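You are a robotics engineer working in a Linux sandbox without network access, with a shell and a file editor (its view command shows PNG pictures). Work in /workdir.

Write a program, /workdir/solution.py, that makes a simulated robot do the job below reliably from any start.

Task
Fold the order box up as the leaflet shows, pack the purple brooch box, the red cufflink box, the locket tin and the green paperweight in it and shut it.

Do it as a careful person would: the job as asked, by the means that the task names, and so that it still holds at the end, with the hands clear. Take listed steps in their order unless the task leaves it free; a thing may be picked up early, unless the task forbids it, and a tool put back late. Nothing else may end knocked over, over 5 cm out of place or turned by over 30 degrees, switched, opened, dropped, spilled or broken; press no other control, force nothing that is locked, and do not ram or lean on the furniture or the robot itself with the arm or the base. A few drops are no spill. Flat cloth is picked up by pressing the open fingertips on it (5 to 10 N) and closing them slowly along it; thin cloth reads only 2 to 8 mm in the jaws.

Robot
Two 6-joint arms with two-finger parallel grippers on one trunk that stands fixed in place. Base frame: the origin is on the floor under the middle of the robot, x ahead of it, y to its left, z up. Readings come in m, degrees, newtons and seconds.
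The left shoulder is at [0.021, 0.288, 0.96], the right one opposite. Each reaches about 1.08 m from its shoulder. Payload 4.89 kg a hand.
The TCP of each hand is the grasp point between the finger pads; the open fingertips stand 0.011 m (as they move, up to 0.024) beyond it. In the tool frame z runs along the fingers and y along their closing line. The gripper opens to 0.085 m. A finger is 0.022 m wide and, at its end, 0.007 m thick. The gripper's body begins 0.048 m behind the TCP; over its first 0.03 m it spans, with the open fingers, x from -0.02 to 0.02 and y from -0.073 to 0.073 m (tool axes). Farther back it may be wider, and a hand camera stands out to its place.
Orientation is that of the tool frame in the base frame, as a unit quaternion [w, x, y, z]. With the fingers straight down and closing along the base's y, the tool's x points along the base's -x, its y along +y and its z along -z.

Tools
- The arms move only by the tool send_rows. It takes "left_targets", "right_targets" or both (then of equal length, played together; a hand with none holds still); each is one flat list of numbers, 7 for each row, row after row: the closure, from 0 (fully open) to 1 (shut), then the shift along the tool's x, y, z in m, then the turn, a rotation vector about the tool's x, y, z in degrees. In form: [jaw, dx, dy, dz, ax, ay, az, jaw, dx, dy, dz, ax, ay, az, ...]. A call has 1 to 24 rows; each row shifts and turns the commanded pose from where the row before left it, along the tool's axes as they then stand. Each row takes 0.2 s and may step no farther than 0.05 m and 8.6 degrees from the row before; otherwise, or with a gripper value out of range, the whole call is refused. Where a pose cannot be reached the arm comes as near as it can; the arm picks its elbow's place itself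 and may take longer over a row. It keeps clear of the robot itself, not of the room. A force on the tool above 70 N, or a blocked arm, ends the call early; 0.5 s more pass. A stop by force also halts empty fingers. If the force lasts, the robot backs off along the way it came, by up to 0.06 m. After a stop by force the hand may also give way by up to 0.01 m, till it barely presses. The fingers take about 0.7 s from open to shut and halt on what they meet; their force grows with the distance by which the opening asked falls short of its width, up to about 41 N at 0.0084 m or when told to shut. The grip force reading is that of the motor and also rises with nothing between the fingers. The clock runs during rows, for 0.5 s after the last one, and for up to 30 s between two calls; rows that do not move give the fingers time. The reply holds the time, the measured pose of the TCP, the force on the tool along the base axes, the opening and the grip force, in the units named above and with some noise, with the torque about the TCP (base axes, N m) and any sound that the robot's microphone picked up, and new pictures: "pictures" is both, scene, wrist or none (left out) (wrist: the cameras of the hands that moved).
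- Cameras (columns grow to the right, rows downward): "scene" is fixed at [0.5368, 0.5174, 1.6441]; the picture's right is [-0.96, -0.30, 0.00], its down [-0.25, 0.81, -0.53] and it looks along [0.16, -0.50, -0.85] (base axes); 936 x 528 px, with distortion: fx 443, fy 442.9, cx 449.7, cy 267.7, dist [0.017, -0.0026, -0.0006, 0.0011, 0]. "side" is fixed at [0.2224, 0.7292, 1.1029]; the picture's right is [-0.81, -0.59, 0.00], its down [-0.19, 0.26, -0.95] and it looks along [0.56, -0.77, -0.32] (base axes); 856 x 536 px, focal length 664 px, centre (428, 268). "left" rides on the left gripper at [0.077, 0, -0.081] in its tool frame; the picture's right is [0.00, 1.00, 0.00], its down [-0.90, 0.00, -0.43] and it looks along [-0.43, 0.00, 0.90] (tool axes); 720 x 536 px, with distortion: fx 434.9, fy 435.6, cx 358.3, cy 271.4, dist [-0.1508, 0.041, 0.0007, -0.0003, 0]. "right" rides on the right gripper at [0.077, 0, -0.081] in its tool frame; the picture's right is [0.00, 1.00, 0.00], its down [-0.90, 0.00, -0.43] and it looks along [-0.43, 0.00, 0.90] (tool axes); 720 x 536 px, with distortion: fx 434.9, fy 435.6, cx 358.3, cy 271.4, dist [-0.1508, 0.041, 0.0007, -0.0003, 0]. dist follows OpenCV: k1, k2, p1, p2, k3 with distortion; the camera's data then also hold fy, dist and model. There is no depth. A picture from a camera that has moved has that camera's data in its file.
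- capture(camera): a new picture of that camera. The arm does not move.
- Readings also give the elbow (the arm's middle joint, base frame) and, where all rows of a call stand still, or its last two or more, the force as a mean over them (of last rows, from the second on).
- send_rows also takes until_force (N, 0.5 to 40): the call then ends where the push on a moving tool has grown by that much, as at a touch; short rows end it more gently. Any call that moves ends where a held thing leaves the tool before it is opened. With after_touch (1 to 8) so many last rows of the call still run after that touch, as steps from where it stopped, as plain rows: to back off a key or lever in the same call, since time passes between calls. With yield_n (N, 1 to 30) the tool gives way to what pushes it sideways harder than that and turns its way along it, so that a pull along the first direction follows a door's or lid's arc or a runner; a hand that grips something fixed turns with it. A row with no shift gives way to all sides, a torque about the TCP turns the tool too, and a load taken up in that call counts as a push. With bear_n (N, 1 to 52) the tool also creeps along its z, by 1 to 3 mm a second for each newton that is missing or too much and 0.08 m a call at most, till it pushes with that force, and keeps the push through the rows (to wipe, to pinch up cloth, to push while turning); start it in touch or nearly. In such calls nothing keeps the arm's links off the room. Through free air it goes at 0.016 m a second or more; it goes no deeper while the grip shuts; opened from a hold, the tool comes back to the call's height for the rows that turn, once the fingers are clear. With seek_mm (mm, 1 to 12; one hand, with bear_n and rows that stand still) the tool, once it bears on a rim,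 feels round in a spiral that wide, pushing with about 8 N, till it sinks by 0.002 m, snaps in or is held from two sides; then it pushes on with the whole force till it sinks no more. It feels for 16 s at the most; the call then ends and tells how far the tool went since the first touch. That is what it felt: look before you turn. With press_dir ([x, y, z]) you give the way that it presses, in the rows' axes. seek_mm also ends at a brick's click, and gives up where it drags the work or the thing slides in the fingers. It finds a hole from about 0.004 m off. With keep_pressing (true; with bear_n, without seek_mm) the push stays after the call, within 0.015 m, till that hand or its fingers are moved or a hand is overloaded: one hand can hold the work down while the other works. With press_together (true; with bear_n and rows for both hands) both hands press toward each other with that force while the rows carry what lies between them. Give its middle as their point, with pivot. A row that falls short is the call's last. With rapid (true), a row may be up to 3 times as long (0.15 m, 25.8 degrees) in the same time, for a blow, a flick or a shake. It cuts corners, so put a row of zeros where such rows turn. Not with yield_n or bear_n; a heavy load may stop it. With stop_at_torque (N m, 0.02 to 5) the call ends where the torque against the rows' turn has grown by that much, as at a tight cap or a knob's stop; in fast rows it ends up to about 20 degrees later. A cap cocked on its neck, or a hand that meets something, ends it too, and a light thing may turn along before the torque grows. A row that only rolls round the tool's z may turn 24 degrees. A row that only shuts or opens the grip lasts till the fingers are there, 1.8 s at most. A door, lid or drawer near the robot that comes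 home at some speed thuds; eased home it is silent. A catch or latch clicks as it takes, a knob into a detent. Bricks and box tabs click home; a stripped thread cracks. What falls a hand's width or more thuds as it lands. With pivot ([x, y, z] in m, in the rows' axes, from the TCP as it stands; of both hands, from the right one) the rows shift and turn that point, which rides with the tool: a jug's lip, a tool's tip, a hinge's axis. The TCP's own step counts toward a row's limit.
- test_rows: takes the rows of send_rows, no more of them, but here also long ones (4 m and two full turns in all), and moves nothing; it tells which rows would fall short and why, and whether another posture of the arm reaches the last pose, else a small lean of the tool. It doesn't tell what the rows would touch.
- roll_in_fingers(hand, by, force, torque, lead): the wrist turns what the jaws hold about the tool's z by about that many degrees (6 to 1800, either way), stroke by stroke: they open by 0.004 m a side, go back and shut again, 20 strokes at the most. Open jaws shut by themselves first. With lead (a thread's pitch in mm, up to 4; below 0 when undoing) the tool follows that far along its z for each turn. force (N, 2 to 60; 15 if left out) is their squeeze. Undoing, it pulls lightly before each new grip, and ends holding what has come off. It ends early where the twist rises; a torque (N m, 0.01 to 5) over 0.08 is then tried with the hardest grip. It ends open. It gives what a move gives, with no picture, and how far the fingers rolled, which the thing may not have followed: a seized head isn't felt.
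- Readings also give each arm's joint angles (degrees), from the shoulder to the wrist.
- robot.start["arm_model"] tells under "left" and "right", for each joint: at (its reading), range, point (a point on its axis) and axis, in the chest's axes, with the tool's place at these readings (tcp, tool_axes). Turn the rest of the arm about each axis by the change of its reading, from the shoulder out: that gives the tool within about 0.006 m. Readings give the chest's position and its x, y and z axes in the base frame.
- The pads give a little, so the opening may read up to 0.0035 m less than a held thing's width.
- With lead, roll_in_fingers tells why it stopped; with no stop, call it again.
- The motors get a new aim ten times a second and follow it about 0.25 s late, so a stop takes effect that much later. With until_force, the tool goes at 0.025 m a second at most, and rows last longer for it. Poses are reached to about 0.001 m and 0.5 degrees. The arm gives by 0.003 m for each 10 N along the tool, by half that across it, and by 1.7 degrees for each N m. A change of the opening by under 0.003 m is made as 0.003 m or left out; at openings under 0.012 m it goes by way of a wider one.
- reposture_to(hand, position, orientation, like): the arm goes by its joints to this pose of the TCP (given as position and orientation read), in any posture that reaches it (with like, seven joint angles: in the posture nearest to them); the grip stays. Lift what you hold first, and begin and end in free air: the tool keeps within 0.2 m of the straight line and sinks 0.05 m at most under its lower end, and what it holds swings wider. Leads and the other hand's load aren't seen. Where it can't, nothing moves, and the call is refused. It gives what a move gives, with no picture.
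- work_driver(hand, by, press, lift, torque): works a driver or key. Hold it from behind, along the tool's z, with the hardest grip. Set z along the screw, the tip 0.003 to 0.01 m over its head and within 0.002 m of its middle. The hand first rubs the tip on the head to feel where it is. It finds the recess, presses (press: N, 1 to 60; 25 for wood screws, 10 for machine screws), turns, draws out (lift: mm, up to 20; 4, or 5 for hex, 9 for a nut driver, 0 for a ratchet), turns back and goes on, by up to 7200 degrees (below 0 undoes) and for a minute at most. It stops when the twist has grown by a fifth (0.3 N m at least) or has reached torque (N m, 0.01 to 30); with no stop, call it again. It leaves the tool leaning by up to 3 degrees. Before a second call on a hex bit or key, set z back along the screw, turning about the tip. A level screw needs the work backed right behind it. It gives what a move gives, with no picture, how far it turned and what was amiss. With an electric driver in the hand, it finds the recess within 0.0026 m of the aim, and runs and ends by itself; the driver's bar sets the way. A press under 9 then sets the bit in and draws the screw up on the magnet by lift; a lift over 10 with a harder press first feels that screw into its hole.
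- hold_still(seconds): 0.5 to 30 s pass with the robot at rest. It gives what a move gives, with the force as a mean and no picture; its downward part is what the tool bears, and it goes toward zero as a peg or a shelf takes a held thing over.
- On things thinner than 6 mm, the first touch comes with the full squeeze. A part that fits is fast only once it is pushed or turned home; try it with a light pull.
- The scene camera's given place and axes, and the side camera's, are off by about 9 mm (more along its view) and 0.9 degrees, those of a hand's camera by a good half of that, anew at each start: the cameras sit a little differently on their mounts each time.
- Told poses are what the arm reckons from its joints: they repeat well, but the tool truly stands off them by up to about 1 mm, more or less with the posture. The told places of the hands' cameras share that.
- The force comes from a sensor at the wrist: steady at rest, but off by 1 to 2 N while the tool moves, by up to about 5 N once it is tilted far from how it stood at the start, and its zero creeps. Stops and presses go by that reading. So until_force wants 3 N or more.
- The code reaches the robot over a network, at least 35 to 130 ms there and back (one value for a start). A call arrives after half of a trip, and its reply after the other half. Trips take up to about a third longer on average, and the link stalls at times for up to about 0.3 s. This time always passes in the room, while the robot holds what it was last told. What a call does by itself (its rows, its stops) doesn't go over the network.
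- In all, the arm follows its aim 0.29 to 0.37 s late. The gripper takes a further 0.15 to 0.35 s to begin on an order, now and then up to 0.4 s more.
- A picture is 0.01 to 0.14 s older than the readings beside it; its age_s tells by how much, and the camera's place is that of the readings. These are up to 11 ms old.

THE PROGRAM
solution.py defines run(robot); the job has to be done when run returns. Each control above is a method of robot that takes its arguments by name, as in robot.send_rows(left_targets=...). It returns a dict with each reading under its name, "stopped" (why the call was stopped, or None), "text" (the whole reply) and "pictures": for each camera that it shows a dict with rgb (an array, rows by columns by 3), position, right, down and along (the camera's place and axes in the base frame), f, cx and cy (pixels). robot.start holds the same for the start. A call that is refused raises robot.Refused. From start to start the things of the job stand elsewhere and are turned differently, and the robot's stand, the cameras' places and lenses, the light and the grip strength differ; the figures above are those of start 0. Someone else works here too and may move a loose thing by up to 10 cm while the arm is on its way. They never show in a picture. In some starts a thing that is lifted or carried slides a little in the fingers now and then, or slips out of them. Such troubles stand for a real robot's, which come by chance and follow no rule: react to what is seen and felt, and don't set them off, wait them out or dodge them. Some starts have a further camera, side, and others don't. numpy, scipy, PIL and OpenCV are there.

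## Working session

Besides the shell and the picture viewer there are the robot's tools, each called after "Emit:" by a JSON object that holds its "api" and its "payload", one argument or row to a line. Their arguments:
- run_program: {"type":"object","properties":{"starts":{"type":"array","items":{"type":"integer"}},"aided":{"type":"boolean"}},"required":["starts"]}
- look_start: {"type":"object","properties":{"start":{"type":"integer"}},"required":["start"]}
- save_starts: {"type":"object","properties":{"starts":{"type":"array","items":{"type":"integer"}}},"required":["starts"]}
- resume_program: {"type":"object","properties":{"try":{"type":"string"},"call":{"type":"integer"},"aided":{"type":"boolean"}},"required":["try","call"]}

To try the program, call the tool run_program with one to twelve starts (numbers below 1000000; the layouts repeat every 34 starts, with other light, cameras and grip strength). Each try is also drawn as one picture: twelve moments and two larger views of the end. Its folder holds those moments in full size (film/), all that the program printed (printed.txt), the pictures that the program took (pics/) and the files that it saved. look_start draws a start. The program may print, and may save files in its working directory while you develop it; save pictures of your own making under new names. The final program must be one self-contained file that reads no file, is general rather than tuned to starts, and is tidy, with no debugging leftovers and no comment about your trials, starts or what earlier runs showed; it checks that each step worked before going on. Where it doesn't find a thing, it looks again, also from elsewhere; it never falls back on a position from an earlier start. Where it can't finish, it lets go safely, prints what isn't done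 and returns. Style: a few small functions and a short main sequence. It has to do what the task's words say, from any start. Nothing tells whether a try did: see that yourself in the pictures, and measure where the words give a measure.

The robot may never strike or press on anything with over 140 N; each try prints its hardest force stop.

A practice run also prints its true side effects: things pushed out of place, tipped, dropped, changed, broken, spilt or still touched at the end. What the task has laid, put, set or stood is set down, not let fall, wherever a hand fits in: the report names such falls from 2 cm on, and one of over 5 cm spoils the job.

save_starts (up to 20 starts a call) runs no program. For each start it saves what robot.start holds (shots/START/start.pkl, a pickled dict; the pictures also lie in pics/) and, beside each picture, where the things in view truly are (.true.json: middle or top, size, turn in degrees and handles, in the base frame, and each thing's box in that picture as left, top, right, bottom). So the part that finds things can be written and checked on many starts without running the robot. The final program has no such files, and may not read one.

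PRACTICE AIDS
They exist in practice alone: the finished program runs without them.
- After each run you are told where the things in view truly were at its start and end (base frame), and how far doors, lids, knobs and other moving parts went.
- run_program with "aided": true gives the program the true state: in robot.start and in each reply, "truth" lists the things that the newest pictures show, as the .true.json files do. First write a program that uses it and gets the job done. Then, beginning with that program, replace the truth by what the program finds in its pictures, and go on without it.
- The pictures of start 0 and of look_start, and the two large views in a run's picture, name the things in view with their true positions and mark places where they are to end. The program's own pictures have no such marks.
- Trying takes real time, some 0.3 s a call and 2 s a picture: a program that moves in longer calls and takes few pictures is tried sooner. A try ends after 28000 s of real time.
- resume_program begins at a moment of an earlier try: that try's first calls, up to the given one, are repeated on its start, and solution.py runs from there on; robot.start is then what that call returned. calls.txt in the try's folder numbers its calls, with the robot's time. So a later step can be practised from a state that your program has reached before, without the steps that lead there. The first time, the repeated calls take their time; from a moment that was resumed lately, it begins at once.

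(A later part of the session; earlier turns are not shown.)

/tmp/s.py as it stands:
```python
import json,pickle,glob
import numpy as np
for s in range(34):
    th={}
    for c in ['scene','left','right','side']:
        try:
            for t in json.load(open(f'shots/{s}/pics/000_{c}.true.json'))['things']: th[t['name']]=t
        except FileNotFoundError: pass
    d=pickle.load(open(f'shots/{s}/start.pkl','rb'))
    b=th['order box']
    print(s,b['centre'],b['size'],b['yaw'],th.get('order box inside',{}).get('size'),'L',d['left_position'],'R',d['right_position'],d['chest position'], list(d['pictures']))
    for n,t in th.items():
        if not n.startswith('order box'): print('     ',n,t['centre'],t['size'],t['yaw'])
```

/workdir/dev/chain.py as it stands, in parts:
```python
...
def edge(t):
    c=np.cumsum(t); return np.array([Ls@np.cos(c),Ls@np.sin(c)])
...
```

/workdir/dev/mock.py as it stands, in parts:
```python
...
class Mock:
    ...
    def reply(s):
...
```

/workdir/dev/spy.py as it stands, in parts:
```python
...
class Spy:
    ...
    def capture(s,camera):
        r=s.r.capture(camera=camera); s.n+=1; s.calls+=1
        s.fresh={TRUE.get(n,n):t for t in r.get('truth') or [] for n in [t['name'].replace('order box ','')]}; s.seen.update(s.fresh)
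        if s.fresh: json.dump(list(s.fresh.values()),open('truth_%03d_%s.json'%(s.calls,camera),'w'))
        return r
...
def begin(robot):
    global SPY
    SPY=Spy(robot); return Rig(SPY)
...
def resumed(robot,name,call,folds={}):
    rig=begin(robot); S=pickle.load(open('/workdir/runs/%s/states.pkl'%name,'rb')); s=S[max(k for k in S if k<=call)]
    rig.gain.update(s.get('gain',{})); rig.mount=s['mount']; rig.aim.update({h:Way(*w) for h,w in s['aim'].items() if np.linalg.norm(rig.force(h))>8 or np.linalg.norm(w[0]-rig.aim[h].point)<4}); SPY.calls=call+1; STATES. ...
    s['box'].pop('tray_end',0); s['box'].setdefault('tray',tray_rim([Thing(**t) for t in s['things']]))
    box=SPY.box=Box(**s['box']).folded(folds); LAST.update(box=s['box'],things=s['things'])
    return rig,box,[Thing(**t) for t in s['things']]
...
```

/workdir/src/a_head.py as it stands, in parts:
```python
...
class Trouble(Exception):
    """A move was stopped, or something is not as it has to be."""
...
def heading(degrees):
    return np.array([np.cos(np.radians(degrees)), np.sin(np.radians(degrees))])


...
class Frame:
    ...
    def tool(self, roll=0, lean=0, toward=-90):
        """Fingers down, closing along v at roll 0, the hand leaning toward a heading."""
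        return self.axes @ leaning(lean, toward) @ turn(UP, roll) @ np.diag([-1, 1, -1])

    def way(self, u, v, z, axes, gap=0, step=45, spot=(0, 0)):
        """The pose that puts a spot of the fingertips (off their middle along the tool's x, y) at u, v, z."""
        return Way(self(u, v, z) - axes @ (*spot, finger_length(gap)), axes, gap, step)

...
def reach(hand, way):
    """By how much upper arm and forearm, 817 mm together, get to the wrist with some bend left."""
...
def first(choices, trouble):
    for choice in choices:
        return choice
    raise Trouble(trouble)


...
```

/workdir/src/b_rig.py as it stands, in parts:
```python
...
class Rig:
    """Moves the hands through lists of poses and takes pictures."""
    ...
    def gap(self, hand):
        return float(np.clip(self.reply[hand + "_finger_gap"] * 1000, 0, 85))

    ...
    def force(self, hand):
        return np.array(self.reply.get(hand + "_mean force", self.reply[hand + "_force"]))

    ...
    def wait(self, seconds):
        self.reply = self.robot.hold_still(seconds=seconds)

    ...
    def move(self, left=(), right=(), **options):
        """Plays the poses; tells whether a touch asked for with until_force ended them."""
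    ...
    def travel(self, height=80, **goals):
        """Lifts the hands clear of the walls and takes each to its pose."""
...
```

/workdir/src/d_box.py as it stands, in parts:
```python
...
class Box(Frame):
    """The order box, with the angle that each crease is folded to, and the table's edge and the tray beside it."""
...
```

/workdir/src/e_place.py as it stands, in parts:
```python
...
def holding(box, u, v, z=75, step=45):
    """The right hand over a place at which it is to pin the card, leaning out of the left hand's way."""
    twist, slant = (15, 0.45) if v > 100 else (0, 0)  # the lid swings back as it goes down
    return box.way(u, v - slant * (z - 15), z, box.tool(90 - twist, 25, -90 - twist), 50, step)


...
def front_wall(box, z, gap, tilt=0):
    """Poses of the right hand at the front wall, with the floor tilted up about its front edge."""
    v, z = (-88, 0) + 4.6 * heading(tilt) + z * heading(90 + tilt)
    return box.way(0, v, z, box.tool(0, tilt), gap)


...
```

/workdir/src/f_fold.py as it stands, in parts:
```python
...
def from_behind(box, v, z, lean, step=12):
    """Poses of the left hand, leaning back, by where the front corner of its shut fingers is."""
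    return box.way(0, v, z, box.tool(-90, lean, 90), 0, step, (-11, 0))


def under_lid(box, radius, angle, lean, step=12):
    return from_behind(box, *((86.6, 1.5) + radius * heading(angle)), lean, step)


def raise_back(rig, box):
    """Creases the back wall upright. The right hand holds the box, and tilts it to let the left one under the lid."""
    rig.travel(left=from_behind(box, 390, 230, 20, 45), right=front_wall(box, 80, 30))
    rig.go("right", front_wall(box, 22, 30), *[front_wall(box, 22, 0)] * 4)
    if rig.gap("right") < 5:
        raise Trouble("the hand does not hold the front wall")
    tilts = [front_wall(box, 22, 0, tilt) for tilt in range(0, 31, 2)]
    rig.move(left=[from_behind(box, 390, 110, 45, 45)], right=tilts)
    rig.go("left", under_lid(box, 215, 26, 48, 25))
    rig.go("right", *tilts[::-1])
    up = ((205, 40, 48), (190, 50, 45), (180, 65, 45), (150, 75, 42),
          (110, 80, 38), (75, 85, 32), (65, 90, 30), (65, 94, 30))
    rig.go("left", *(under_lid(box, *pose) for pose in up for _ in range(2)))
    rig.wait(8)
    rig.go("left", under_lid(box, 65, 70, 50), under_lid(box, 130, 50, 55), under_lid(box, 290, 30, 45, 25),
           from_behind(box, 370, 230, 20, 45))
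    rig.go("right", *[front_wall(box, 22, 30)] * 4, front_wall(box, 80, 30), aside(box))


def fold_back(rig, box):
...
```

```bash
cd /workdir && cat > dev/r_peek.py <<'E'
def run(robot):
    rig=begin(robot); box=Box(692,163.5,0)
    def peek():
        rig.robot.capture(camera='scene'); t=SPY.fresh
        p=t['lid']['pivot']; log('back~%.1f'%np.degrees(np.arctan2(p[2]-.7415,p[1]-.2506)),'lid',t['lid']['now'],'flap',t.get('flap',{}).get('now'),'F',rig.force('left'),'T',rig.reply['left_ft_torque'],'R',rig.force('right'),rig.reply['right_ft_torque'])
    rig.aim['left']=under_lid(box,215,26,48,25); rig.aim['right']=front_wall(box,22,0)
    for pose in ((210,33,48),(205, 40, 48),(198,45,46), (190, 50, 45), (180, 65, 45), (150, 75, 42),(110, 80, 38)):
        _move(rig,left=[under_lid(box,*pose)]*2); peek()
E
dev/mk r_peek.py
```

```text
(no output)
```

Emit:
{"api": "resume_program", "payload": {
  "try": "055_start203",
  "call": 150,
  "aided": true
}}

```text
start 203: the program ran to its end; ended at 423 s after 15 calls; force stops 0; side effects: order box front is still touched; order box inner is still touched; order box lid is still touched; picture: runs/058_start203/film.png
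truly, at the start (base frame, m): order box middle [0.736, 0.259, 0.741], turned -23.0 degrees; purple brooch box middle [0.813, -0.175, 0.762], turned -132.0 degrees; order box inside top [0.737, 0.26, 0.743], turned -23.0 degrees; red cufflink box middle [0.686, -0.173, 0.762], turned -142.0 degrees; locket tin middle [0.749, -0.238, 0.761], turned -136.0 degrees; green paperweight middle [0.751, -0.111, 0.762], turned -136.0 degrees; order box left side middle [0.626, 0.306, 0.741], turned to 0.0 degrees (shut 90.0, open 0.0); order box left front ear middle [0.582, 0.203, 0.741], turned to -0.0 degrees (shut 90.0, open 0.0); order box front wall middle [0.692, 0.156, 0.741], turned to -0.0 degrees (shut 90.0, open 0.0); order box wall top middle [0.68, 0.131, 0.741], turned to -0.0 degrees (shut 90.0, open 0.0); order box left back ear middle [0.671, 0.407, 0.741], turned to 0.0 degrees (shut 90.0, open 0.0); order box back wall middle [0.78, 0.361, 0.741], turned to -0.0 degrees (shut 90.0, open 0.0); order box inner wall middle [0.67, 0.106, 0.741], turned to -0.0 degrees (shut 90.0, open 0.0); order box right side middle [0.845, 0.211, 0.741], turned to 0.0 degrees (shut 90.0, open 0.0); order box right front ear middle [0.8, 0.108, 0.741], turned to -0.0 degrees (shut 90.0, open 0.0); order box right back ear middle [0.889, 0.313, 0.741], turned to 0.0 degrees (shut 90.0, open 0.0)
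truly, at the end (base frame, m): order box middle [0.692, 0.164, 0.742], turned 0.0 degrees; purple brooch box middle [0.813, -0.175, 0.762], turned -132.0 degrees; order box inside top [0.692, 0.165, 0.743], turned 0.0 degrees; red cufflink box middle [0.686, -0.173, 0.762], turned -142.0 degrees; locket tin middle [0.749, -0.238, 0.761], turned -136.0 degrees; order box wall top middle [0.692, 0.08, 0.791], turned to 85.3 degrees (shut 90.0, open 0.0); order box inner wall middle [0.692, 0.083, 0.767], turned to 95.3 degrees (shut 90.0, open 0.0); order box front wall middle [0.692, 0.077, 0.766], turned to 89.6 degrees (shut 90.0, open 0.0); order box lid middle [0.693, 0.276, 0.831], turned to 92.9 degrees (shut 90.0, open 0.0); order box left front ear middle [0.627, 0.08, 0.765], turned to 89.6 degrees (shut 90.0, open 0.0); order box lid flap middle [0.693, 0.248, 0.929], turned to 0.1 degrees (shut 90.0, open 0.0); order box left lid wing middle [0.584, 0.275, 0.834], turned to 0.0 degrees (shut 90.0, open 0.0); order box right lid wing middle [0.802, 0.275, 0.834], turned to 0.0 degrees (shut 90.0, open 0.0); order box back wall middle [0.693, 0.274, 0.747], turned to 12.8 degrees (shut 90.0, open 0.0); order box left side middle [0.598, 0.164, 0.766], turned to 91.3 degrees (shut 90.0, open 0.0); order box left back ear middle [0.626, 0.245, 0.765], turned to 93.3 degrees (shut 90.0, open 0.0)
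truly, parts that move: order box left side turns from 90 (shut) to 0 (open) degrees: 0 at the start, 0 to 91.3 on the way, 91.3 at the end; order box left front ear turns from 90 (shut) to 0 (open) degrees: -0 at the start, -0 to 89.9 on the way, 89.6 at the end; order box front wall turns from 90 (shut) to 0 (open) degrees: -0 at the start, -0 to 90.4 on the way, 89.6 at the end; order box wall top turns from 90 (shut) to 0 (open) degrees: -0 at the start, -0 to 85.4 on the way, 85.3 at the end; order box left back ear turns from 90 (shut) to 0 (open) degrees: 0 at the start, 0 to 93.3 on the way, 93.3 at the end; order box back wall turns from 90 (shut) to 0 (open) degrees: -0 at the start, -0 to 17.6 on the way, 12.8 at the end; order box inner wall turns from 90 (shut) to 0 (open) degrees: -0 at the start, -0 to 95.3 on the way, 95.3 at the end; order box right side turns from 90 (shut) to 0 (open) degrees: 0 at the start, 0 to 91.4 on the way, 91.4 at the end
```

```bash
cd /workdir && cp /tmp/final_v2.py solution.py; dev/lg
```

```text
058_start203
back~18.5 lid 20.2 flap 2.4 F [-0.3 3.2 -1.1] T [-0.32, -0.05, -0.01] R [0.1 -1.6 -0.4] [-0.14, -0.02, -0.09]
back~16.6 lid 30.6 flap -4.5 F [0.3 5.1 0.4] T [-0.27, -0.03, -0.03] R [0.4 -3.1 -0.6] [-0.17, 0.03, -0.05]
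back~15.9 lid 40.0 flap 0.1 F [0. 2.2 -1.6] T [-0.27, -0.04, -0.02] R [0.3 -0.3 -0.8] [0.05, 0.04, 0.0]
back~18.5 lid 43.1 flap 0.1 F [0.2 2.2 -1.2] T [-0.2, -0.01, -0.02] R [0. -0.7 -0.6] [0.01, 0.05, 0.01]
back~20.7 lid 60.1 flap 0.1 F [0. 2.4 -1.6] T [-0.31, -0.06, -0.01] R [0. -0.5 -0.5] [-0.02, 0.1, 0.03]
back~16.2 lid 77.9 flap 0.1 F [0.3 1.8 -0.7] T [-0.18, -0.05, 0.0] R [0. -0.3 -0.9] [-0.06, 0.01, 0.05]
back~12.5 lid 92.9 flap 0.1 F [0.1 1.8 -0.2] T [-0.11, -0.07, 0.04] R [-0.2 0.1 -0.6] [-0.14, 0.0, 0.05]
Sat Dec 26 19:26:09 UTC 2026
```

```bash
cd /workdir && cp -r src dev/v2 && cat /tmp/ed.py && python3 - <<'E'
p='src/f_fold.py'; s=open(p).read()
old=s[s.index('def under_lid'):s.index('    rig.wait(8)\n    rig.go("left", under_lid(box, 65, 70')]
new='''def under_lid(box, radius, angle, lean, step=12, tilt=0):
    """The same by distance and angle from the back crease, with the floor tilted up about its front edge."""
    return from_behind(box, *((-88, 1.5) + 174.6 * heading(tilt) + radius * heading(angle)), lean, step)


def raise_back(rig, box):
    """Creases the back wall upright. The right hand holds the box, and tilts it to let the left one under the lid.

    That one lies flatter than the lid, lest the flap's edge catch on it and the lid's crease give first."""
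    rig.travel(left=from_behind(box, 390, 230, 20, 45), right=front_wall(box, 80, 30))
    rig.go("right", front_wall(box, 22, 30), *[front_wall(box, 22, 0)] * 4)
    if rig.gap("right") < 5:
        raise Trouble("the hand does not hold the front wall")
    tilts = range(0, 31, 2)
    rig.move(left=[from_behind(box, 390, 130, 45, 45)], right=[front_wall(box, 22, 0, tilt) for tilt in tilts])
    begun = ((200, 35, 60), (200, 50, 60), (125, 54, 60), (120, 68, 52), (120, 80, 42))
    rig.go("left", under_lid(box, 200, 17, 60, 25, 30), *(under_lid(box, *pose, tilt=30) for pose in begun))
    rig.move(left=[under_lid(box, *begun[-1], tilt=tilt) for tilt in tilts[::-1]],
             right=[front_wall(box, 22, 0, tilt) for tilt in tilts[::-1]])
    up = ((110, 80, 38), (75, 85, 32), (65, 90, 30), (65, 94, 30))
    rig.go("left", *(under_lid(box, *pose) for pose in up for _ in range(2)))
'''
open(p,'w').write(s.replace(old,new))
E
cat src/[a-z]_*.py > /tmp/s.py; cd /tmp && python3 - <<'E'
import importlib.util,sys
sp=importlib.util.spec_from_file_location('s','/tmp/s.py'); s=importlib.util.module_from_spec(sp); sys.modules['s']=s; sp.loader.exec_module(s)
from s import *
for x in (650,690,745,760):
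  for y in (30,100,170,220):
    b=Box(x,y,0)
    ok=min(reach('left',b.way(151,192,90,b.tool(0))),reach('right',holding(b,15,180,15)))
    print(x,y,'slack %d'%ok,[int(reach('left',w)) for w in (from_behind(b,390,230,20),from_behind(b,390,130,45),under_lid(b,200,17,60,tilt=30),under_lid(b,200,50,60,tilt=30),under_lid(b,125,54,60,tilt=30),under_lid(b,120,80,42,tilt=30))])
E
cd /workdir; cat > dev/r_peek.py <<'E'
_mv=Rig.move
def peek(rig,box):
    rig.robot.capture(camera='scene'); t=SPY.fresh
    g=lambda k:t.get(k,{}).get('now')
    log('   PEEK back',g('back'),'lid',g('lid'),'flap',g('flap'),'front',g('front'),'inner',g('inner'),'floor',t.get('order box',{}).get('centre'),'pivot',t.get('lid',{}).get('pivot'),'F',rig.force('left'),'TR',rig.reply['right_ft_torque'],'g',rig.gap('right'))
def go(self,hand,*ways,**kw):
    f=sys._getframe(1)
    if f.f_code.co_name=='raise_back' and hand=='left':
        for w in ways: self.move(left=[w]); peek(self,None)
    else: return self.move(**{hand:ways},**kw)
Rig.go=go
def run(robot):
    rig,box,things=resumed(robot,'056_start203',146)
    box=fold_back(rig,box)
E
dev/mk r_peek.py
```

```text
def sub(f,*pairs):
    s=open('/workdir/'+f).read()
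    for a,b in pairs:
        assert s.count(a)==1,(f,a,s.count(a)); s=s.replace(a,b)
    open('/workdir/'+f,'w').write(s)
650 30 slack 138 [255, 274, 298, 287, 313, 290]
650 100 slack 88 [239, 244, 275, 268, 301, 295]
650 170 slack 35 [216, 210, 245, 244, 281, 292]
650 220 slack -3 [196, 182, 221, 223, 263, 284]
690 30 slack 102 [220, 238, 261, 251, 274, 253]
690 100 slack 59 [204, 210, 238, 233, 263, 258]
690 170 slack 8 [183, 176, 210, 210, 244, 254]
690 220 slack -29 [164, 150, 187, 190, 227, 247]
745 30 slack 49 [170, 187, 208, 200, 221, 200]
745 100 slack 19 [156, 161, 187, 183, 211, 205]
745 170 slack -29 [136, 130, 161, 161, 194, 202]
745 220 slack -66 [118, 104, 139, 143, 178, 196]
760 30 slack 34 [157, 173, 194, 186, 206, 186]
760 100 slack 7 [143, 147, 173, 170, 196, 191]
760 170 slack -40 [123, 117, 148, 148, 180, 188]
760 220 slack -76 [105, 92, 126, 130, 164, 182]
```

Emit:
{"api": "resume_program", "payload": {
  "try": "056_start203",
  "call": 146,
  "aided": true
}}

```text
start 203: the program ran to its end; ended at 456 s after 45 calls; force stops 0; side effects: none; picture: runs/059_start203/film.png
truly, at the start (base frame, m): order box middle [0.736, 0.259, 0.741], turned -23.0 degrees; purple brooch box middle [0.813, -0.175, 0.762], turned -132.0 degrees; order box inside top [0.737, 0.26, 0.743], turned -23.0 degrees; red cufflink box middle [0.686, -0.173, 0.762], turned -142.0 degrees; locket tin middle [0.749, -0.238, 0.761], turned -136.0 degrees; green paperweight middle [0.751, -0.111, 0.762], turned -136.0 degrees; order box left side middle [0.626, 0.306, 0.741], turned to 0.0 degrees (shut 90.0, open 0.0); order box left front ear middle [0.582, 0.203, 0.741], turned to -0.0 degrees (shut 90.0, open 0.0); order box front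 wall middle [0.692, 0.156, 0.741], turned to -0.0 degrees (shut 90.0, open 0.0); order box wall top middle [0.68, 0.131, 0.741], turned to -0.0 degrees (shut 90.0, open 0.0); order box left back ear middle [0.671, 0.407, 0.741], turned to 0.0 degrees (shut 90.0, open 0.0); order box back wall middle [0.78, 0.361, 0.741], turned to -0.0 degrees (shut 90.0, open 0.0); order box inner wall middle [0.67, 0.106, 0.741], turned to -0.0 degrees (shut 90.0, open 0.0); order box right side middle [0.845, 0.211, 0.741], turned to 0.0 degrees (shut 90.0, open 0.0); order box right front ear middle [0.8, 0.108, 0.741], turned to -0.0 degrees (shut 90.0, open 0.0); order box right back ear middle [0.889, 0.313, 0.741], turned to 0.0 degrees (shut 90.0, open 0.0)
truly, at the end (base frame, m): order box middle [0.69, 0.159, 0.741], turned 0.0 degrees; purple brooch box middle [0.813, -0.175, 0.762], turned -132.0 degrees; order box inside top [0.69, 0.16, 0.743], turned 0.0 degrees; red cufflink box middle [0.686, -0.173, 0.762], turned -142.0 degrees; locket tin middle [0.749, -0.238, 0.761], turned -136.0 degrees; green paperweight middle [0.751, -0.111, 0.762], turned -136.0 degrees; order box lid flap middle [0.689, 0.424, 0.889], turned to 0.0 degrees (shut 90.0, open 0.0); order box wall top middle [0.691, 0.075, 0.791], turned to 84.3 degrees (shut 90.0, open 0.0); order box lid middle [0.689, 0.346, 0.825], turned to -0.4 degrees (shut 90.0, open 0.0); order box front wall middle [0.691, 0.072, 0.766], turned to 89.5 degrees (shut 90.0, open 0.0); order box inner wall middle [0.691, 0.079, 0.767], turned to 94.8 degrees (shut 90.0, open 0.0); brown project board middle [0.75, -0.174, 0.746], turned -136.0 degrees; order box left front ear middle [0.626, 0.075, 0.766], turned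 to 89.6 degrees (shut 90.0, open 0.0); order box right front ear middle [0.756, 0.076, 0.765], turned to 89.6 degrees (shut 90.0, open 0.0); order box left lid wing middle [0.58, 0.348, 0.827], turned to 0.0 degrees (shut 90.0, open 0.0); order box right lid wing middle [0.798, 0.349, 0.827], turned to 0.1 degrees (shut 90.0, open 0.0)
truly, parts that move: order box left side turns from 90 (shut) to 0 (open) degrees: 0 at the start, 0 to 156.2 on the way, 90.2 at the end; order box left front ear turns from 90 (shut) to 0 (open) degrees: -0 at the start, -63.7 to 161.7 on the way, 89.6 at the end; order box front wall turns from 90 (shut) to 0 (open) degrees: -0 at the start, -0.2 to 90.5 on the way, 89.5 at the end; order box wall top turns from 90 (shut) to 0 (open) degrees: -0 at the start, -0.3 to 98.4 on the way, 84.3 at the end; order box left back ear turns from 90 (shut) to 0 (open) degrees: 0 at the start, -63.7 to 165.6 on the way, 93.4 at the end; order box back wall turns from 90 (shut) to 0 (open) degrees: -0 at the start, -0.1 to 90.6 on the way, 70.2 at the end; order box inner wall turns from 90 (shut) to 0 (open) degrees: -0 at the start, -0 to 109.8 on the way, 94.8 at the end; order box right side turns from 90 (shut) to 0 (open) degrees: 0 at the start, 0 to 157.6 on the way, 91.5 at the end
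```

```bash
cd /workdir && cp /tmp/final_v2.py solution.py; dev/lg 'PEEK|BOX|raise_back|LETGO' 170
```

```text
059_start203
 401.8 #148 raise_back l tip [-1.1 400.3 226.1] err [-1.1 0.1 -0.2] a0.3 F [-0.1 0.2 -0.4] g0.0 
 401.8 #148 raise_back r tip [0.4 -83.7 78.9] err [0.4 -0.2 -1.] a0.2 F [0. 0.5 -0.8] g29.7 
 404.7 #149 raise_back r tip [0.2 -83.6 20.2] err [0.2 -0.1 -1.5] a0.3 F [0.3 0.9 -0.3] g9.7 
 408.6 #150 raise_back l tip [-1.7 397.7 122.3] err [-1.7 -0.1 0.1] a0.3 F [-0.3 0.6 -0.7] g0.0 
 408.6 #150 raise_back r tip [0.6 -95.2 19.5] err [0.6 -0.2 -1.5] a0.5 F [-2.2 2.4 -1.5] g9.7 
 410.5 #151 raise_back l tip [-1.1 259.4 137.4] err [-1.2 -0.5 -0.4] a0.1 F [0. 1.3 -1.4] g0.0 
 PEEK back None lid -0.9 flap 0.0 front 89.5 inner 95.8 floor [0.691, 0.146, 0.784] pivot [0.69, 0.265, 0.848] F [0. 1.3 -1.4] TR [-0.28, -0.26, -0.15] g 9.70000000000000
 412.5 #153 raise_back l tip [-1.3 232.4 193.5] err [-1.4 -0.1 -0.5] a0.1 F [0. 1.2 -1.7] g0.0 
 PEEK back None lid 2.7 flap 0.0 front 89.9 inner 95.8 floor [0.691, 0.145, 0.785] pivot [0.69, 0.262, 0.855] F [0. 1.2 -1.7] TR [-0.17, -0.27, -0.16] g 9.700000000000001
 414.2 #155 raise_back l tip [-0.9 196.5 232.3] err [-0.9 -0.7 -0.2] a0.1 F [-0.3 1.6 -2.] g0.0 
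 PEEK back None lid 9.2 flap 0.0 front 90.4 inner 95.7 floor [0.691, 0.145, 0.787] pivot [0.69, 0.255, 0.864] F [-0.3 1.6 -2.] TR [0.01, -0.24, -0.17] g 9.700000000000001
 416.4 #157 raise_back l tip [-1.1 143.1 180.] err [-1.1 0.9 -0.4] a0.1 F [0.1 2.9 -0.9] g0.0 
 PEEK back 15.2 lid 9.9 flap 0.0 front 90.4 inner 95.7 floor [0.691, 0.145, 0.787] pivot [0.69, 0.253, 0.867] F [0.1 2.9 -0.9] TR [0.07, -0.25, -0.14] g 9.700000000000001
 417.8 #159 raise_back l tip [-0.9 115.4 191.8] err [-0.8 0.5 0.4] a0.3 F [0.2 2.5 -1.7] g0.0 
 PEEK back 29.4 lid 9.9 flap 0.0 front 90.4 inner 95.7 floor [0.691, 0.145, 0.787] pivot [0.69, 0.243, 0.874] F [0.2 2.5 -1.7] TR [0.05, -0.26, -0.07] g 9.700000000000001
 419.1 #161 raise_back l tip [-0.7 92.5 199.3] err [-0.7 0.3 -0.3] a0.2 F [-0.3 2.3 -1.5] g0.0 
 PEEK back 41.6 lid 9.9 flap 0.0 front 90.4 inner 95.7 floor [0.691, 0.145, 0.787] pivot [0.69, 0.233, 0.878] F [-0.3 2.3 -1.5] TR [0.07, -0.33, -0.11] g 9.70000000000000
 423.1 #163 raise_back l tip [-0.9 115.3 111.6] err [-0.9 -0.2 -0.7] a0.2 F [-0.3 1.8 -0.9] g0.0 
 423.1 #163 raise_back r tip [0.2 -84. 20.2] err [0.2 -0.5 -1.5] a0.3 F [0.5 -0.7 -0.6] g9.7 
 424.1 #164 raise_back l tip [-0.5 114.4 103.] err [-0.5 0. -0.] a0.3 F [-0.4 2. -0.5] g0.0 
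 PEEK back 75.7 lid 7.9 flap 0.0 front 90.0 inner 95.8 floor [0.69, 0.159, 0.742] pivot [0.69, 0.257, 0.789] F [-0.4 2. -0.5] TR [-0.08, 0.06, -0.02] g 9.700000000000001
 425.0 #166 raise_back l tip [-0.6 114.4 103.] err [-0.6 0. -0.] a0.3 F [-0.2 1.9 -0.3] g0.0 
 PEEK back 75.7 lid 7.9 flap 0.0 front 90.0 inner 95.8 floor [0.69, 0.159, 0.742] pivot [0.69, 0.257, 0.789] F [-0.26 1.9 -0.27] TR [-0.09, 0.04, 0.0] g 9.700000000000001
 426.4 #168 raise_back l tip [-0.9 102.8 70.2] err [-0.8 0.3 -0.1] a0.3 F [-0.8 2.5 0.6] g0.0 
 PEEK back 83.1 lid 4.8 flap None front 90.0 inner 95.8 floor [0.69, 0.158, 0.742] pivot [0.69, 0.251, 0.79] F [-0.8 2.5 0.6] TR [-0.14, 0.1, -0.03] g 9.700000000000001
 427.4 #170 raise_back l tip [-0.6 103. 70.3] err [-0.5 0.5 -0.] a0.3 F [-0.8 2.2 -0.] g0.0 
 PEEK back 83.0 lid 4.7 flap None front 90.0 inner 95.8 floor [0.691, 0.158, 0.742] pivot [0.69, 0.251, 0.79] F [-0.82 2.17 -0.03] TR [-0.09, 0.05, -0.05] g 9.70000000000
 428.3 #172 raise_back l tip [-0.3 96.6 61.5] err [-0.3 0.5 0.5] a0.2 F [-0.4 2.8 1.] g0.0 
 PEEK back 88.9 lid 3.7 flap None front 90.0 inner 95.8 floor [0.69, 0.159, 0.742] pivot [0.69, 0.246, 0.79] F [-0.4 2.8 1.] TR [-0.11, 0.1, -0.09] g 9.700000000000001
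 429.3 #174 raise_back l tip [-1.1 96.4 60.9] err [-1.1 0.3 -0.1] a0.2 F [-0. 2.4 0.5] g0.0 
 PEEK back 89.1 lid 3.7 flap None front 90.0 inner 95.8 floor [0.69, 0.158, 0.742] pivot [0.689, 0.246, 0.79] F [-0.05 2.44 0.51] TR [-0.1, -0.01, 0.03] g 9.7000000000000
 430.3 #176 raise_back l tip [-0.7 92.9 61.] err [-0.7 1.2 0.2] a0.3 F [-0.1 5. 0.1] g0.0 
 PEEK back 90.6 lid 5.0 flap None front 90.2 inner 95.8 floor [0.69, 0.157, 0.742] pivot [0.69, 0.243, 0.791] F [-0.1 5. 0.1] TR [-0.19, 0.3, -0.07] g 9.700000000000001
 431.3 #178 raise_back l tip [-0.9 92.7 60.6] err [-0.9 1. -0.2] a0.3 F [0.2 5.1 0.8] g0.0 
 PEEK back 90.6 lid 5.7 flap None front 90.3 inner 95.8 floor [0.69, 0.157, 0.742] pivot [0.69, 0.243, 0.791] F [0.13 5.08 0.75] TR [-0.19, -0.21, -0.03] g 9.700000000000
 441.2 #181 raise_back l tip [-1.5 115.6 53.4] err [-1.5 -0.4 -0.7] a0.1 F [-0.4 1. -1.4] g0.0 
 PEEK back 70.2 lid 1.4 flap None front 90.0 inner 95.8 floor [0.69, 0.159, 0.742] pivot [0.69, 0.262, 0.788] F [-0.4 1. -1.4] TR [-0.05, 0.02, -0.03] g 9.700000000000001
 443.1 #183 raise_back l tip [-1.2 176.2 92.1] err [-1.4 -0.3 0.] a0.4 F [0. 0.7 -1.5] g0.0 
 PEEK back None lid 0.7 flap 0.0 front 89.9 inner 95.8 floor [0.69, 0.159, 0.742] pivot [0.69, 0.275, 0.78] F [0. 0.7 -1.5] TR [-0.07, 0.02, -0.01] g 9.700000000000001
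 445.3 #185 raise_back l tip [-1. 345.6 138.4] err [-1. 0.1 -0.3] a0.4 F [-0.1 0.5 -1.2] g0.0 
 PEEK back None lid None flap 0.0 front 89.9 inner 95.8 floor [0.69, 0.159, 0.742] pivot None F [-0.1 0.5 -1.2] TR [-0.08, 0.06, -0.01] g 9.700000000000001
 446.7 #187 raise_back l tip [-1.1 380.2 226.1] err [-1.2 -0.2 -0.1] a0.5 F [-0.1 0.3 0.1] g0.0 
 PEEK back None lid None flap 0.0 front 89.9 inner 95.8 floor [0.69, 0.159, 0.742] pivot None F [-0.1 0.3 0.1] TR [-0.06, 0.07, 0.0] g 9.700000000000001
 450.2 #189 raise_back r tip [0.2 -220.3 108.9] err [0.2 -0.3 -1.1] a0.1 F [-0.3 0.6 -0.3] g59.9 
 BOX #191 fold_back 690.1 157.6 0.4 mv 1.3 mis 0.001 bac=40.8 | err [0.1 -1.4] -0.3 ffe=89.6 fro=89.5 inn=94.8 nfe=89.6 rim=84.3
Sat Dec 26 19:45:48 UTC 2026
```

```bash
cd /workdir && cat src/[a-z]_*.py > solution.py && python3 -m py_compile solution.py && awk 'length>120' solution.py; cp solution.py /tmp/final_v3.py; diff /tmp/final_v2.py solution.py
```

```text
946,947c946,948
< def under_lid(box, radius, angle, lean, step=12):
<     return from_behind(box, *((86.6, 1.5) + radius * heading(angle)), lean, step)
---
> def under_lid(box, radius, angle, lean, step=12, tilt=0):
>     """The same by distance and angle from the back crease, with the floor tilted up about its front edge."""
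>     return from_behind(box, *((-88, 1.5) + 174.6 * heading(tilt) + radius * heading(angle)), lean, step)
951c952,954
<     """Creases the back wall upright. The right hand holds the box, and tilts it to let the left one under the lid."""
---
>     """Creases the back wall upright. The right hand holds the box, and tilts it to let the left one under the lid.
> 
>     That one lies flatter than the lid, lest the flap's edge catch on it and the lid's crease give first."""
956,961c959,965
<     tilts = [front_wall(box, 22, 0, tilt) for tilt in range(0, 31, 2)]
<     rig.move(left=[from_behind(box, 390, 110, 45, 45)], right=tilts)
<     rig.go("left", under_lid(box, 215, 26, 48, 25))
<     rig.go("right", *tilts[::-1])
<     up = ((205, 40, 48), (190, 50, 45), (180, 65, 45), (150, 75, 42),
<           (110, 80, 38), (75, 85, 32), (65, 90, 30), (65, 94, 30))
---
>     tilts = range(0, 31, 2)
>     rig.move(left=[from_behind(box, 390, 130, 45, 45)], right=[front_wall(box, 22, 0, tilt) for tilt in tilts])
>     begun = ((200, 35, 60), (200, 50, 60), (125, 54, 60), (120, 68, 52), (120, 80, 42))
>     rig.go("left", under_lid(box, 200, 17, 60, 25, 30), *(under_lid(box, *pose, tilt=30) for pose in begun))
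>     rig.move(left=[under_lid(box, *begun[-1], tilt=tilt) for tilt in tilts[::-1]],
>              right=[front_wall(box, 22, 0, tilt) for tilt in tilts[::-1]])
>     up = ((110, 80, 38), (75, 85, 32), (65, 90, 30), (65, 94, 30))
```

Emit:
{"api": "run_program", "payload": {
  "starts": [236,237,204,208]
}}

```text
start 236: the program ran to its end; ended at 753 s after 281 calls; force stops 0; side effects: none; picture: runs/060_start236/film.png
truly, at the start (base frame, m): order box middle [0.787, 0.142, 0.741], turned -36.0 degrees; purple brooch box middle [0.736, -0.2, 0.762], turned 39.0 degrees; order box inside top [0.788, 0.144, 0.743], turned -36.0 degrees; red cufflink box middle [0.862, -0.222, 0.762], turned 29.0 degrees; locket tin middle [0.81, -0.148, 0.761], turned 35.0 degrees; green paperweight middle [0.789, -0.274, 0.762], turned 35.0 degrees; order box left front ear middle [0.625, 0.12, 0.741], turned to -0.0 degrees (shut 90.0, open 0.0); order box left side middle [0.69, 0.212, 0.741], turned to 0.0 degrees (shut 90.0, open 0.0); order box front wall middle [0.722, 0.052, 0.741], turned to -0.0 degrees (shut 90.0, open 0.0); order box wall top middle [0.706, 0.029, 0.741], turned to -0.0 degrees (shut 90.0, open 0.0); order box inner wall middle [0.69, 0.007, 0.741], turned to 0.0 degrees (shut 90.0, open 0.0); order box left back ear middle [0.755, 0.302, 0.741], turned to 0.0 degrees (shut 90.0, open 0.0); brown project board middle [0.799, -0.211, 0.746], turned 35.0 degrees
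truly, at the end (base frame, m): order box middle [0.738, 0.033, 0.741], turned 1.0 degrees; purple brooch box middle [0.704, 0.068, 0.753], turned 91.0 degrees; order box inside top [0.738, 0.034, 0.743], turned 1.0 degrees; red cufflink box middle [0.704, 0.005, 0.753], turned 91.0 degrees; locket tin middle [0.77, 0.006, 0.752], turned 63.0 degrees; green paperweight middle [0.77, 0.068, 0.753], turned 51.0 degrees; order box left lid wing middle [0.65, 0.036, 0.771], turned to 97.1 degrees (shut 90.0, open 0.0); order box left side middle [0.644, 0.032, 0.766], turned to 90.8 degrees (shut 90.0, open 0.0); order box left back ear middle [0.671, 0.115, 0.766], turned to 89.5 degrees (shut 90.0, open 0.0); order box left front ear middle [0.674, -0.052, 0.766], turned to 89.6 degrees (shut 90.0, open 0.0); order box lid middle [0.738, 0.04, 0.79], turned to 92.7 degrees (shut 90.0, open 0.0); order box wall top middle [0.739, -0.051, 0.791], turned to 82.8 degrees (shut 90.0, open 0.0); order box lid flap middle [0.739, -0.043, 0.77], turned to 86.9 degrees (shut 90.0, open 0.0); order box inner wall middle [0.739, -0.047, 0.767], turned to 96.3 degrees (shut 90.0, open 0.0); order box back wall middle [0.737, 0.12, 0.766], turned to 87.5 degrees (shut 90.0, open 0.0); order box front wall middle [0.739, -0.054, 0.766], turned to 89.5 degrees (shut 90.0, open 0.0)
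truly, parts that move: order box left front ear turns from 90 (shut) to 0 (open) degrees: -0 at the start, -60.9 to 160.9 on the way, 89.6 at the end; order box left side turns from 90 (shut) to 0 (open) degrees: 0 at the start, 0 to 155.3 on the way, 90.8 at the end; order box front wall turns from 90 (shut) to 0 (open) degrees: -0 at the start, -0.3 to 90.5 on the way, 89.5 at the end; order box wall top turns from 90 (shut) to 0 (open) degrees: -0 at the start, -0.4 to 98.6 on the way, 82.8 at the end; order box inner wall turns from 90 (shut) to 0 (open) degrees: 0 at the start, 0 to 109.8 on the way, 96.3 at the end; order box left back ear turns from 90 (shut) to 0 (open) degrees: 0 at the start, -60.8 to 164 on the way, 89.5 at the end; order box left lid wing turns from 90 (shut) to 0 (open) degrees: 0 at the start, -0.5 to 163.2 on the way, 97.1 at the end; order box right front ear turns from 90 (shut) to 0 (open) degrees: -0 at the start, -63.9 to 159.7 on the way, 89.6 at the end
The box is folded, packed and shut.

start 237: the program ran to its end; ended at 731 s after 274 calls; force stops 0; side effects: none; picture: runs/060_start237/film.png
truly, at the start (base frame, m): order box middle [0.736, 0.259, 0.741], turned -23.0 degrees; purple brooch box middle [0.813, -0.175, 0.762], turned -132.0 degrees; order box inside top [0.737, 0.26, 0.743], turned -23.0 degrees; red cufflink box middle [0.686, -0.173, 0.762], turned -142.0 degrees; locket tin middle [0.749, -0.238, 0.761], turned -136.0 degrees; green paperweight middle [0.751, -0.111, 0.762], turned -136.0 degrees; order box left side middle [0.626, 0.306, 0.741], turned to 0.0 degrees (shut 90.0, open 0.0); order box left front ear middle [0.582, 0.203, 0.741], turned to -0.0 degrees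 (shut 90.0, open 0.0); order box left back ear middle [0.671, 0.407, 0.741], turned to 0.0 degrees (shut 90.0, open 0.0); order box front wall middle [0.692, 0.156, 0.741], turned to -0.0 degrees (shut 90.0, open 0.0); order box wall top middle [0.68, 0.131, 0.741], turned to -0.0 degrees (shut 90.0, open 0.0); order box inner wall middle [0.67, 0.106, 0.741], turned to -0.0 degrees (shut 90.0, open 0.0); brown project board middle [0.75, -0.174, 0.746], turned -136.0 degrees; order box back wall middle [0.78, 0.361, 0.741], turned to -0.0 degrees (shut 90.0, open 0.0); order box left lid wing middle [0.724, 0.504, 0.741], turned to 0.0 degrees (shut 90.0, open 0.0); order box right side middle [0.845, 0.211, 0.741], turned to 0.0 degrees (shut 90.0, open 0.0)
truly, at the end (base frame, m): order box middle [0.69, 0.162, 0.741], turned 1.0 degrees; purple brooch box middle [0.656, 0.198, 0.753], turned -89.0 degrees; order box inside top [0.69, 0.163, 0.743], turned 1.0 degrees; red cufflink box middle [0.658, 0.135, 0.753], turned -89.0 degrees; locket tin middle [0.725, 0.135, 0.752], turned -121.0 degrees; green paperweight middle [0.722, 0.197, 0.753], turned -114.0 degrees; order box left lid wing middle [0.602, 0.164, 0.772], turned to 95.7 degrees (shut 90.0, open 0.0); order box left side middle [0.596, 0.161, 0.766], turned to 90.8 degrees (shut 90.0, open 0.0); order box left back ear middle [0.623, 0.244, 0.766], turned to 89.5 degrees (shut 90.0, open 0.0); order box left front ear middle [0.626, 0.077, 0.766], turned to 89.6 degrees (shut 90.0, open 0.0); order box lid middle [0.69, 0.169, 0.791], turned to 92.3 degrees (shut 90.0, open 0.0); order box wall top middle [0.691, 0.078, 0.791], turned to 85.2 degrees (shut 90.0, open 0.0); order box lid flap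 middle [0.691, 0.086, 0.771], turned to 87.3 degrees (shut 90.0, open 0.0); order box inner wall middle [0.691, 0.082, 0.767], turned to 93.9 degrees (shut 90.0, open 0.0); order box back wall middle [0.689, 0.249, 0.766], turned to 87.4 degrees (shut 90.0, open 0.0); order box front wall middle [0.691, 0.075, 0.766], turned to 89.4 degrees (shut 90.0, open 0.0)
truly, parts that move: order box left side turns from 90 (shut) to 0 (open) degrees: 0 at the start, 0 to 155.1 on the way, 90.8 at the end; order box left front ear turns from 90 (shut) to 0 (open) degrees: -0 at the start, -60.2 to 160.2 on the way, 89.6 at the end; order box left back ear turns from 90 (shut) to 0 (open) degrees: 0 at the start, -60.1 to 164.1 on the way, 89.5 at the end; order box front wall turns from 90 (shut) to 0 (open) degrees: -0 at the start, -0.3 to 90.5 on the way, 89.4 at the end; order box wall top turns from 90 (shut) to 0 (open) degrees: -0 at the start, -0.4 to 98.6 on the way, 85.2 at the end; order box inner wall turns from 90 (shut) to 0 (open) degrees: -0 at the start, -0 to 108.9 on the way, 93.9 at the end; order box back wall turns from 90 (shut) to 0 (open) degrees: -0 at the start, -0.6 to 90.6 on the way, 87.4 at the end; order box left lid wing turns from 90 (shut) to 0 (open) degrees: 0 at the start, -0.2 to 161.8 on the way, 95.7 at the end
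The box is folded, packed and shut.

start 204: the program ran to its end; ended at 736 s after 285 calls; force stops 0; side effects: none; picture: runs/060_start204/film.png
truly, at the start (base frame, m): order box middle [0.765, 0.091, 0.741], turned 8.0 degrees; purple brooch box middle [0.797, -0.193, 0.762], turned -19.0 degrees; order box inside top [0.765, 0.093, 0.743], turned 8.0 degrees; red cufflink box middle [0.845, -0.311, 0.762], turned -29.0 degrees; locket tin middle [0.88, -0.229, 0.761], turned -23.0 degrees; green paperweight middle [0.762, -0.276, 0.762], turned -23.0 degrees; order box left back ear middle [0.631, 0.184, 0.741], turned to 0.0 degrees (shut 90.0, open 0.0); order box left side middle [0.647, 0.074, 0.741], turned to 0.0 degrees (shut 90.0, open 0.0); order box left lid wing middle [0.625, 0.294, 0.741], turned to 0.0 degrees (shut 90.0, open 0.0); order box left front ear middle [0.663, -0.037, 0.741], turned to -0.0 degrees (shut 90.0, open 0.0); order box back wall middle [0.749, 0.201, 0.741], turned to -0.0 degrees (shut 90.0, open 0.0); order box lid middle [0.734, 0.306, 0.741], turned to 0.0 degrees (shut 90.0, open 0.0); order box front wall middle [0.781, -0.019, 0.741], turned to -0.0 degrees (shut 90.0, open 0.0); order box wall top middle [0.785, -0.047, 0.741], turned to -0.0 degrees (shut 90.0, open 0.0); order box lid flap middle [0.719, 0.407, 0.741], turned to 0.0 degrees (shut 90.0, open 0.0); brown project board middle [0.821, -0.252, 0.746], turned -23.0 degrees
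truly, at the end (base frame, m): order box middle [0.739, 0.025, 0.741], turned 1.0 degrees; purple brooch box middle [0.704, 0.057, 0.753], turned 2.0 degrees; order box inside top [0.739, 0.027, 0.743], turned 1.0 degrees; red cufflink box middle [0.706, -0.004, 0.753], turned 91.0 degrees; locket tin middle [0.772, -0.003, 0.752], turned -8.0 degrees; green paperweight middle [0.77, 0.059, 0.753], turned -7.0 degrees; order box left side middle [0.645, 0.023, 0.766], turned to 90.6 degrees (shut 90.0, open 0.0); order box left lid wing middle [0.651, 0.028, 0.768], turned to 96.3 degrees (shut 90.0, open 0.0); order box left back ear middle [0.671, 0.107, 0.766], turned to 89.5 degrees (shut 90.0, open 0.0); order box left front ear middle [0.676, -0.06, 0.766], turned to 89.6 degrees (shut 90.0, open 0.0); order box lid middle [0.739, 0.032, 0.787], turned to 94.6 degrees (shut 90.0, open 0.0); order box wall top middle [0.741, -0.058, 0.791], turned to 82.1 degrees (shut 90.0, open 0.0); order box inner wall middle [0.741, -0.055, 0.767], turned to 97.0 degrees (shut 90.0, open 0.0); order box lid flap middle [0.74, -0.05, 0.764], turned to 85.2 degrees (shut 90.0, open 0.0); order box back wall middle [0.737, 0.113, 0.766], turned to 87.6 degrees (shut 90.0, open 0.0); order box front wall middle [0.741, -0.062, 0.766], turned to 89.5 degrees (shut 90.0, open 0.0)
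truly, parts that move: order box left back ear turns from 90 (shut) to 0 (open) degrees: 0 at the start, -60.6 to 163.8 on the way, 89.5 at the end; order box left side turns from 90 (shut) to 0 (open) degrees: 0 at the start, -0.5 to 155.3 on the way, 90.6 at the end; order box left lid wing turns from 90 (shut) to 0 (open) degrees: 0 at the start, -0.1 to 162.3 on the way, 96.3 at the end; order box left front ear turns from 90 (shut) to 0 (open) degrees: -0 at the start, -60.6 to 159.2 on the way, 89.6 at the end; order box back wall turns from 90 (shut) to 0 (open) degrees: -0 at the start, -0 to 90.6 on the way, 87.6 at the end; order box lid turns from 90 (shut) to 0 (open) degrees: 0 at the start, -0.8 to 94.6 on the way, 94.6 at the end; order box front wall turns from 90 (shut) to 0 (open) degrees: -0 at the start, -0.1 to 90.4 on the way, 89.5 at the end; order box wall top turns from 90 (shut) to 0 (open) degrees: -0 at the start, -1.1 to 98.5 on the way, 82.1 at the end
The box is folded, packed and shut.

start 208: the program ran to its end; ended at 731 s after 276 calls; force stops 0; side effects: none; picture: runs/060_start208/film.png
truly, at the start (base frame, m): order box middle [0.745, 0.188, 0.741], turned -33.0 degrees; purple brooch box middle [0.816, -0.182, 0.762], turned -132.0 degrees; order box inside top [0.746, 0.189, 0.743], turned -33.0 degrees; red cufflink box middle [0.689, -0.181, 0.762], turned -142.0 degrees; locket tin middle [0.752, -0.245, 0.761], turned -136.0 degrees; green paperweight middle [0.754, -0.118, 0.762], turned -136.0 degrees; order box left side middle [0.645, 0.252, 0.741], turned to 0.0 degrees (shut 90.0, open 0.0); order box left back ear middle [0.705, 0.345, 0.741], turned to 0.0 degrees (shut 90.0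, open 0.0); brown project board middle [0.753, -0.181, 0.746], turned -136.0 degrees; order box left front ear middle [0.584, 0.158, 0.741], turned to -0.0 degrees (shut 90.0, open 0.0); order box back wall middle [0.805, 0.281, 0.741], turned to -0.0 degrees (shut 90.0, open 0.0); order box left lid wing middle [0.773, 0.432, 0.741], turned to 0.0 degrees (shut 90.0, open 0.0); order box front wall middle [0.684, 0.094, 0.741], turned to -0.0 degrees (shut 90.0, open 0.0); order box wall top middle [0.669, 0.071, 0.741], turned to -0.0 degrees (shut 90.0, open 0.0); order box lid middle [0.863, 0.37, 0.741], turned to 0.0 degrees (shut 90.0, open 0.0); order box inner wall middle [0.654, 0.048, 0.741], turned to -0.0 degrees (shut 90.0, open 0.0)
truly, at the end (base frame, m): order box middle [0.69, 0.159, 0.741], turned 1.0 degrees; purple brooch box middle [0.657, 0.191, 0.753], turned -89.0 degrees; order box inside top [0.69, 0.16, 0.743], turned 1.0 degrees; red cufflink box middle [0.658, 0.129, 0.753], turned -90.0 degrees; locket tin middle [0.725, 0.13, 0.752], turned -120.0 degrees; green paperweight middle [0.723, 0.192, 0.753], turned -119.0 degrees; order box left lid wing middle [0.602, 0.162, 0.772], turned to 97.2 degrees (shut 90.0, open 0.0); order box left side middle [0.596, 0.158, 0.766], turned to 91.2 degrees (shut 90.0, open 0.0); order box left back ear middle [0.623, 0.242, 0.765], turned to 89.5 degrees (shut 90.0, open 0.0); order box left front ear middle [0.626, 0.075, 0.765], turned to 89.6 degrees (shut 90.0, open 0.0); order box lid middle [0.69, 0.166, 0.79], turned to 92.5 degrees (shut 90.0, open 0.0); order box wall top middle [0.691, 0.075, 0.791], turned to 84.1 degrees (shut 90.0, open 0.0); order box lid flap middle [0.691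, 0.084, 0.77], turned to 87.1 degrees (shut 90.0, open 0.0); order box inner wall middle [0.691, 0.079, 0.767], turned to 95.0 degrees (shut 90.0, open 0.0); order box back wall middle [0.689, 0.246, 0.766], turned to 87.4 degrees (shut 90.0, open 0.0); order box front wall middle [0.691, 0.072, 0.766], turned to 89.4 degrees (shut 90.0, open 0.0)
truly, parts that move: order box left side turns from 90 (shut) to 0 (open) degrees: 0 at the start, 0 to 154.5 on the way, 91.2 at the end; order box left back ear turns from 90 (shut) to 0 (open) degrees: 0 at the start, -58 to 161.8 on the way, 89.5 at the end; order box left front ear turns from 90 (shut) to 0 (open) degrees: -0 at the start, -58.1 to 159.6 on the way, 89.6 at the end; order box back wall turns from 90 (shut) to 0 (open) degrees: -0 at the start, -0.3 to 90.6 on the way, 87.4 at the end; order box left lid wing turns from 90 (shut) to 0 (open) degrees: 0 at the start, -0.2 to 163.6 on the way, 97.2 at the end; order box front wall turns from 90 (shut) to 0 (open) degrees: -0 at the start, -0.3 to 90.5 on the way, 89.4 at the end; order box wall top turns from 90 (shut) to 0 (open) degrees: -0 at the start, -0.3 to 97.9 on the way, 84.1 at the end; order box lid turns from 90 (shut) to 0 (open) degrees: 0 at the start, -0.9 to 92.5 on the way, 92.5 at the end
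The box is folded, packed and shut.
```

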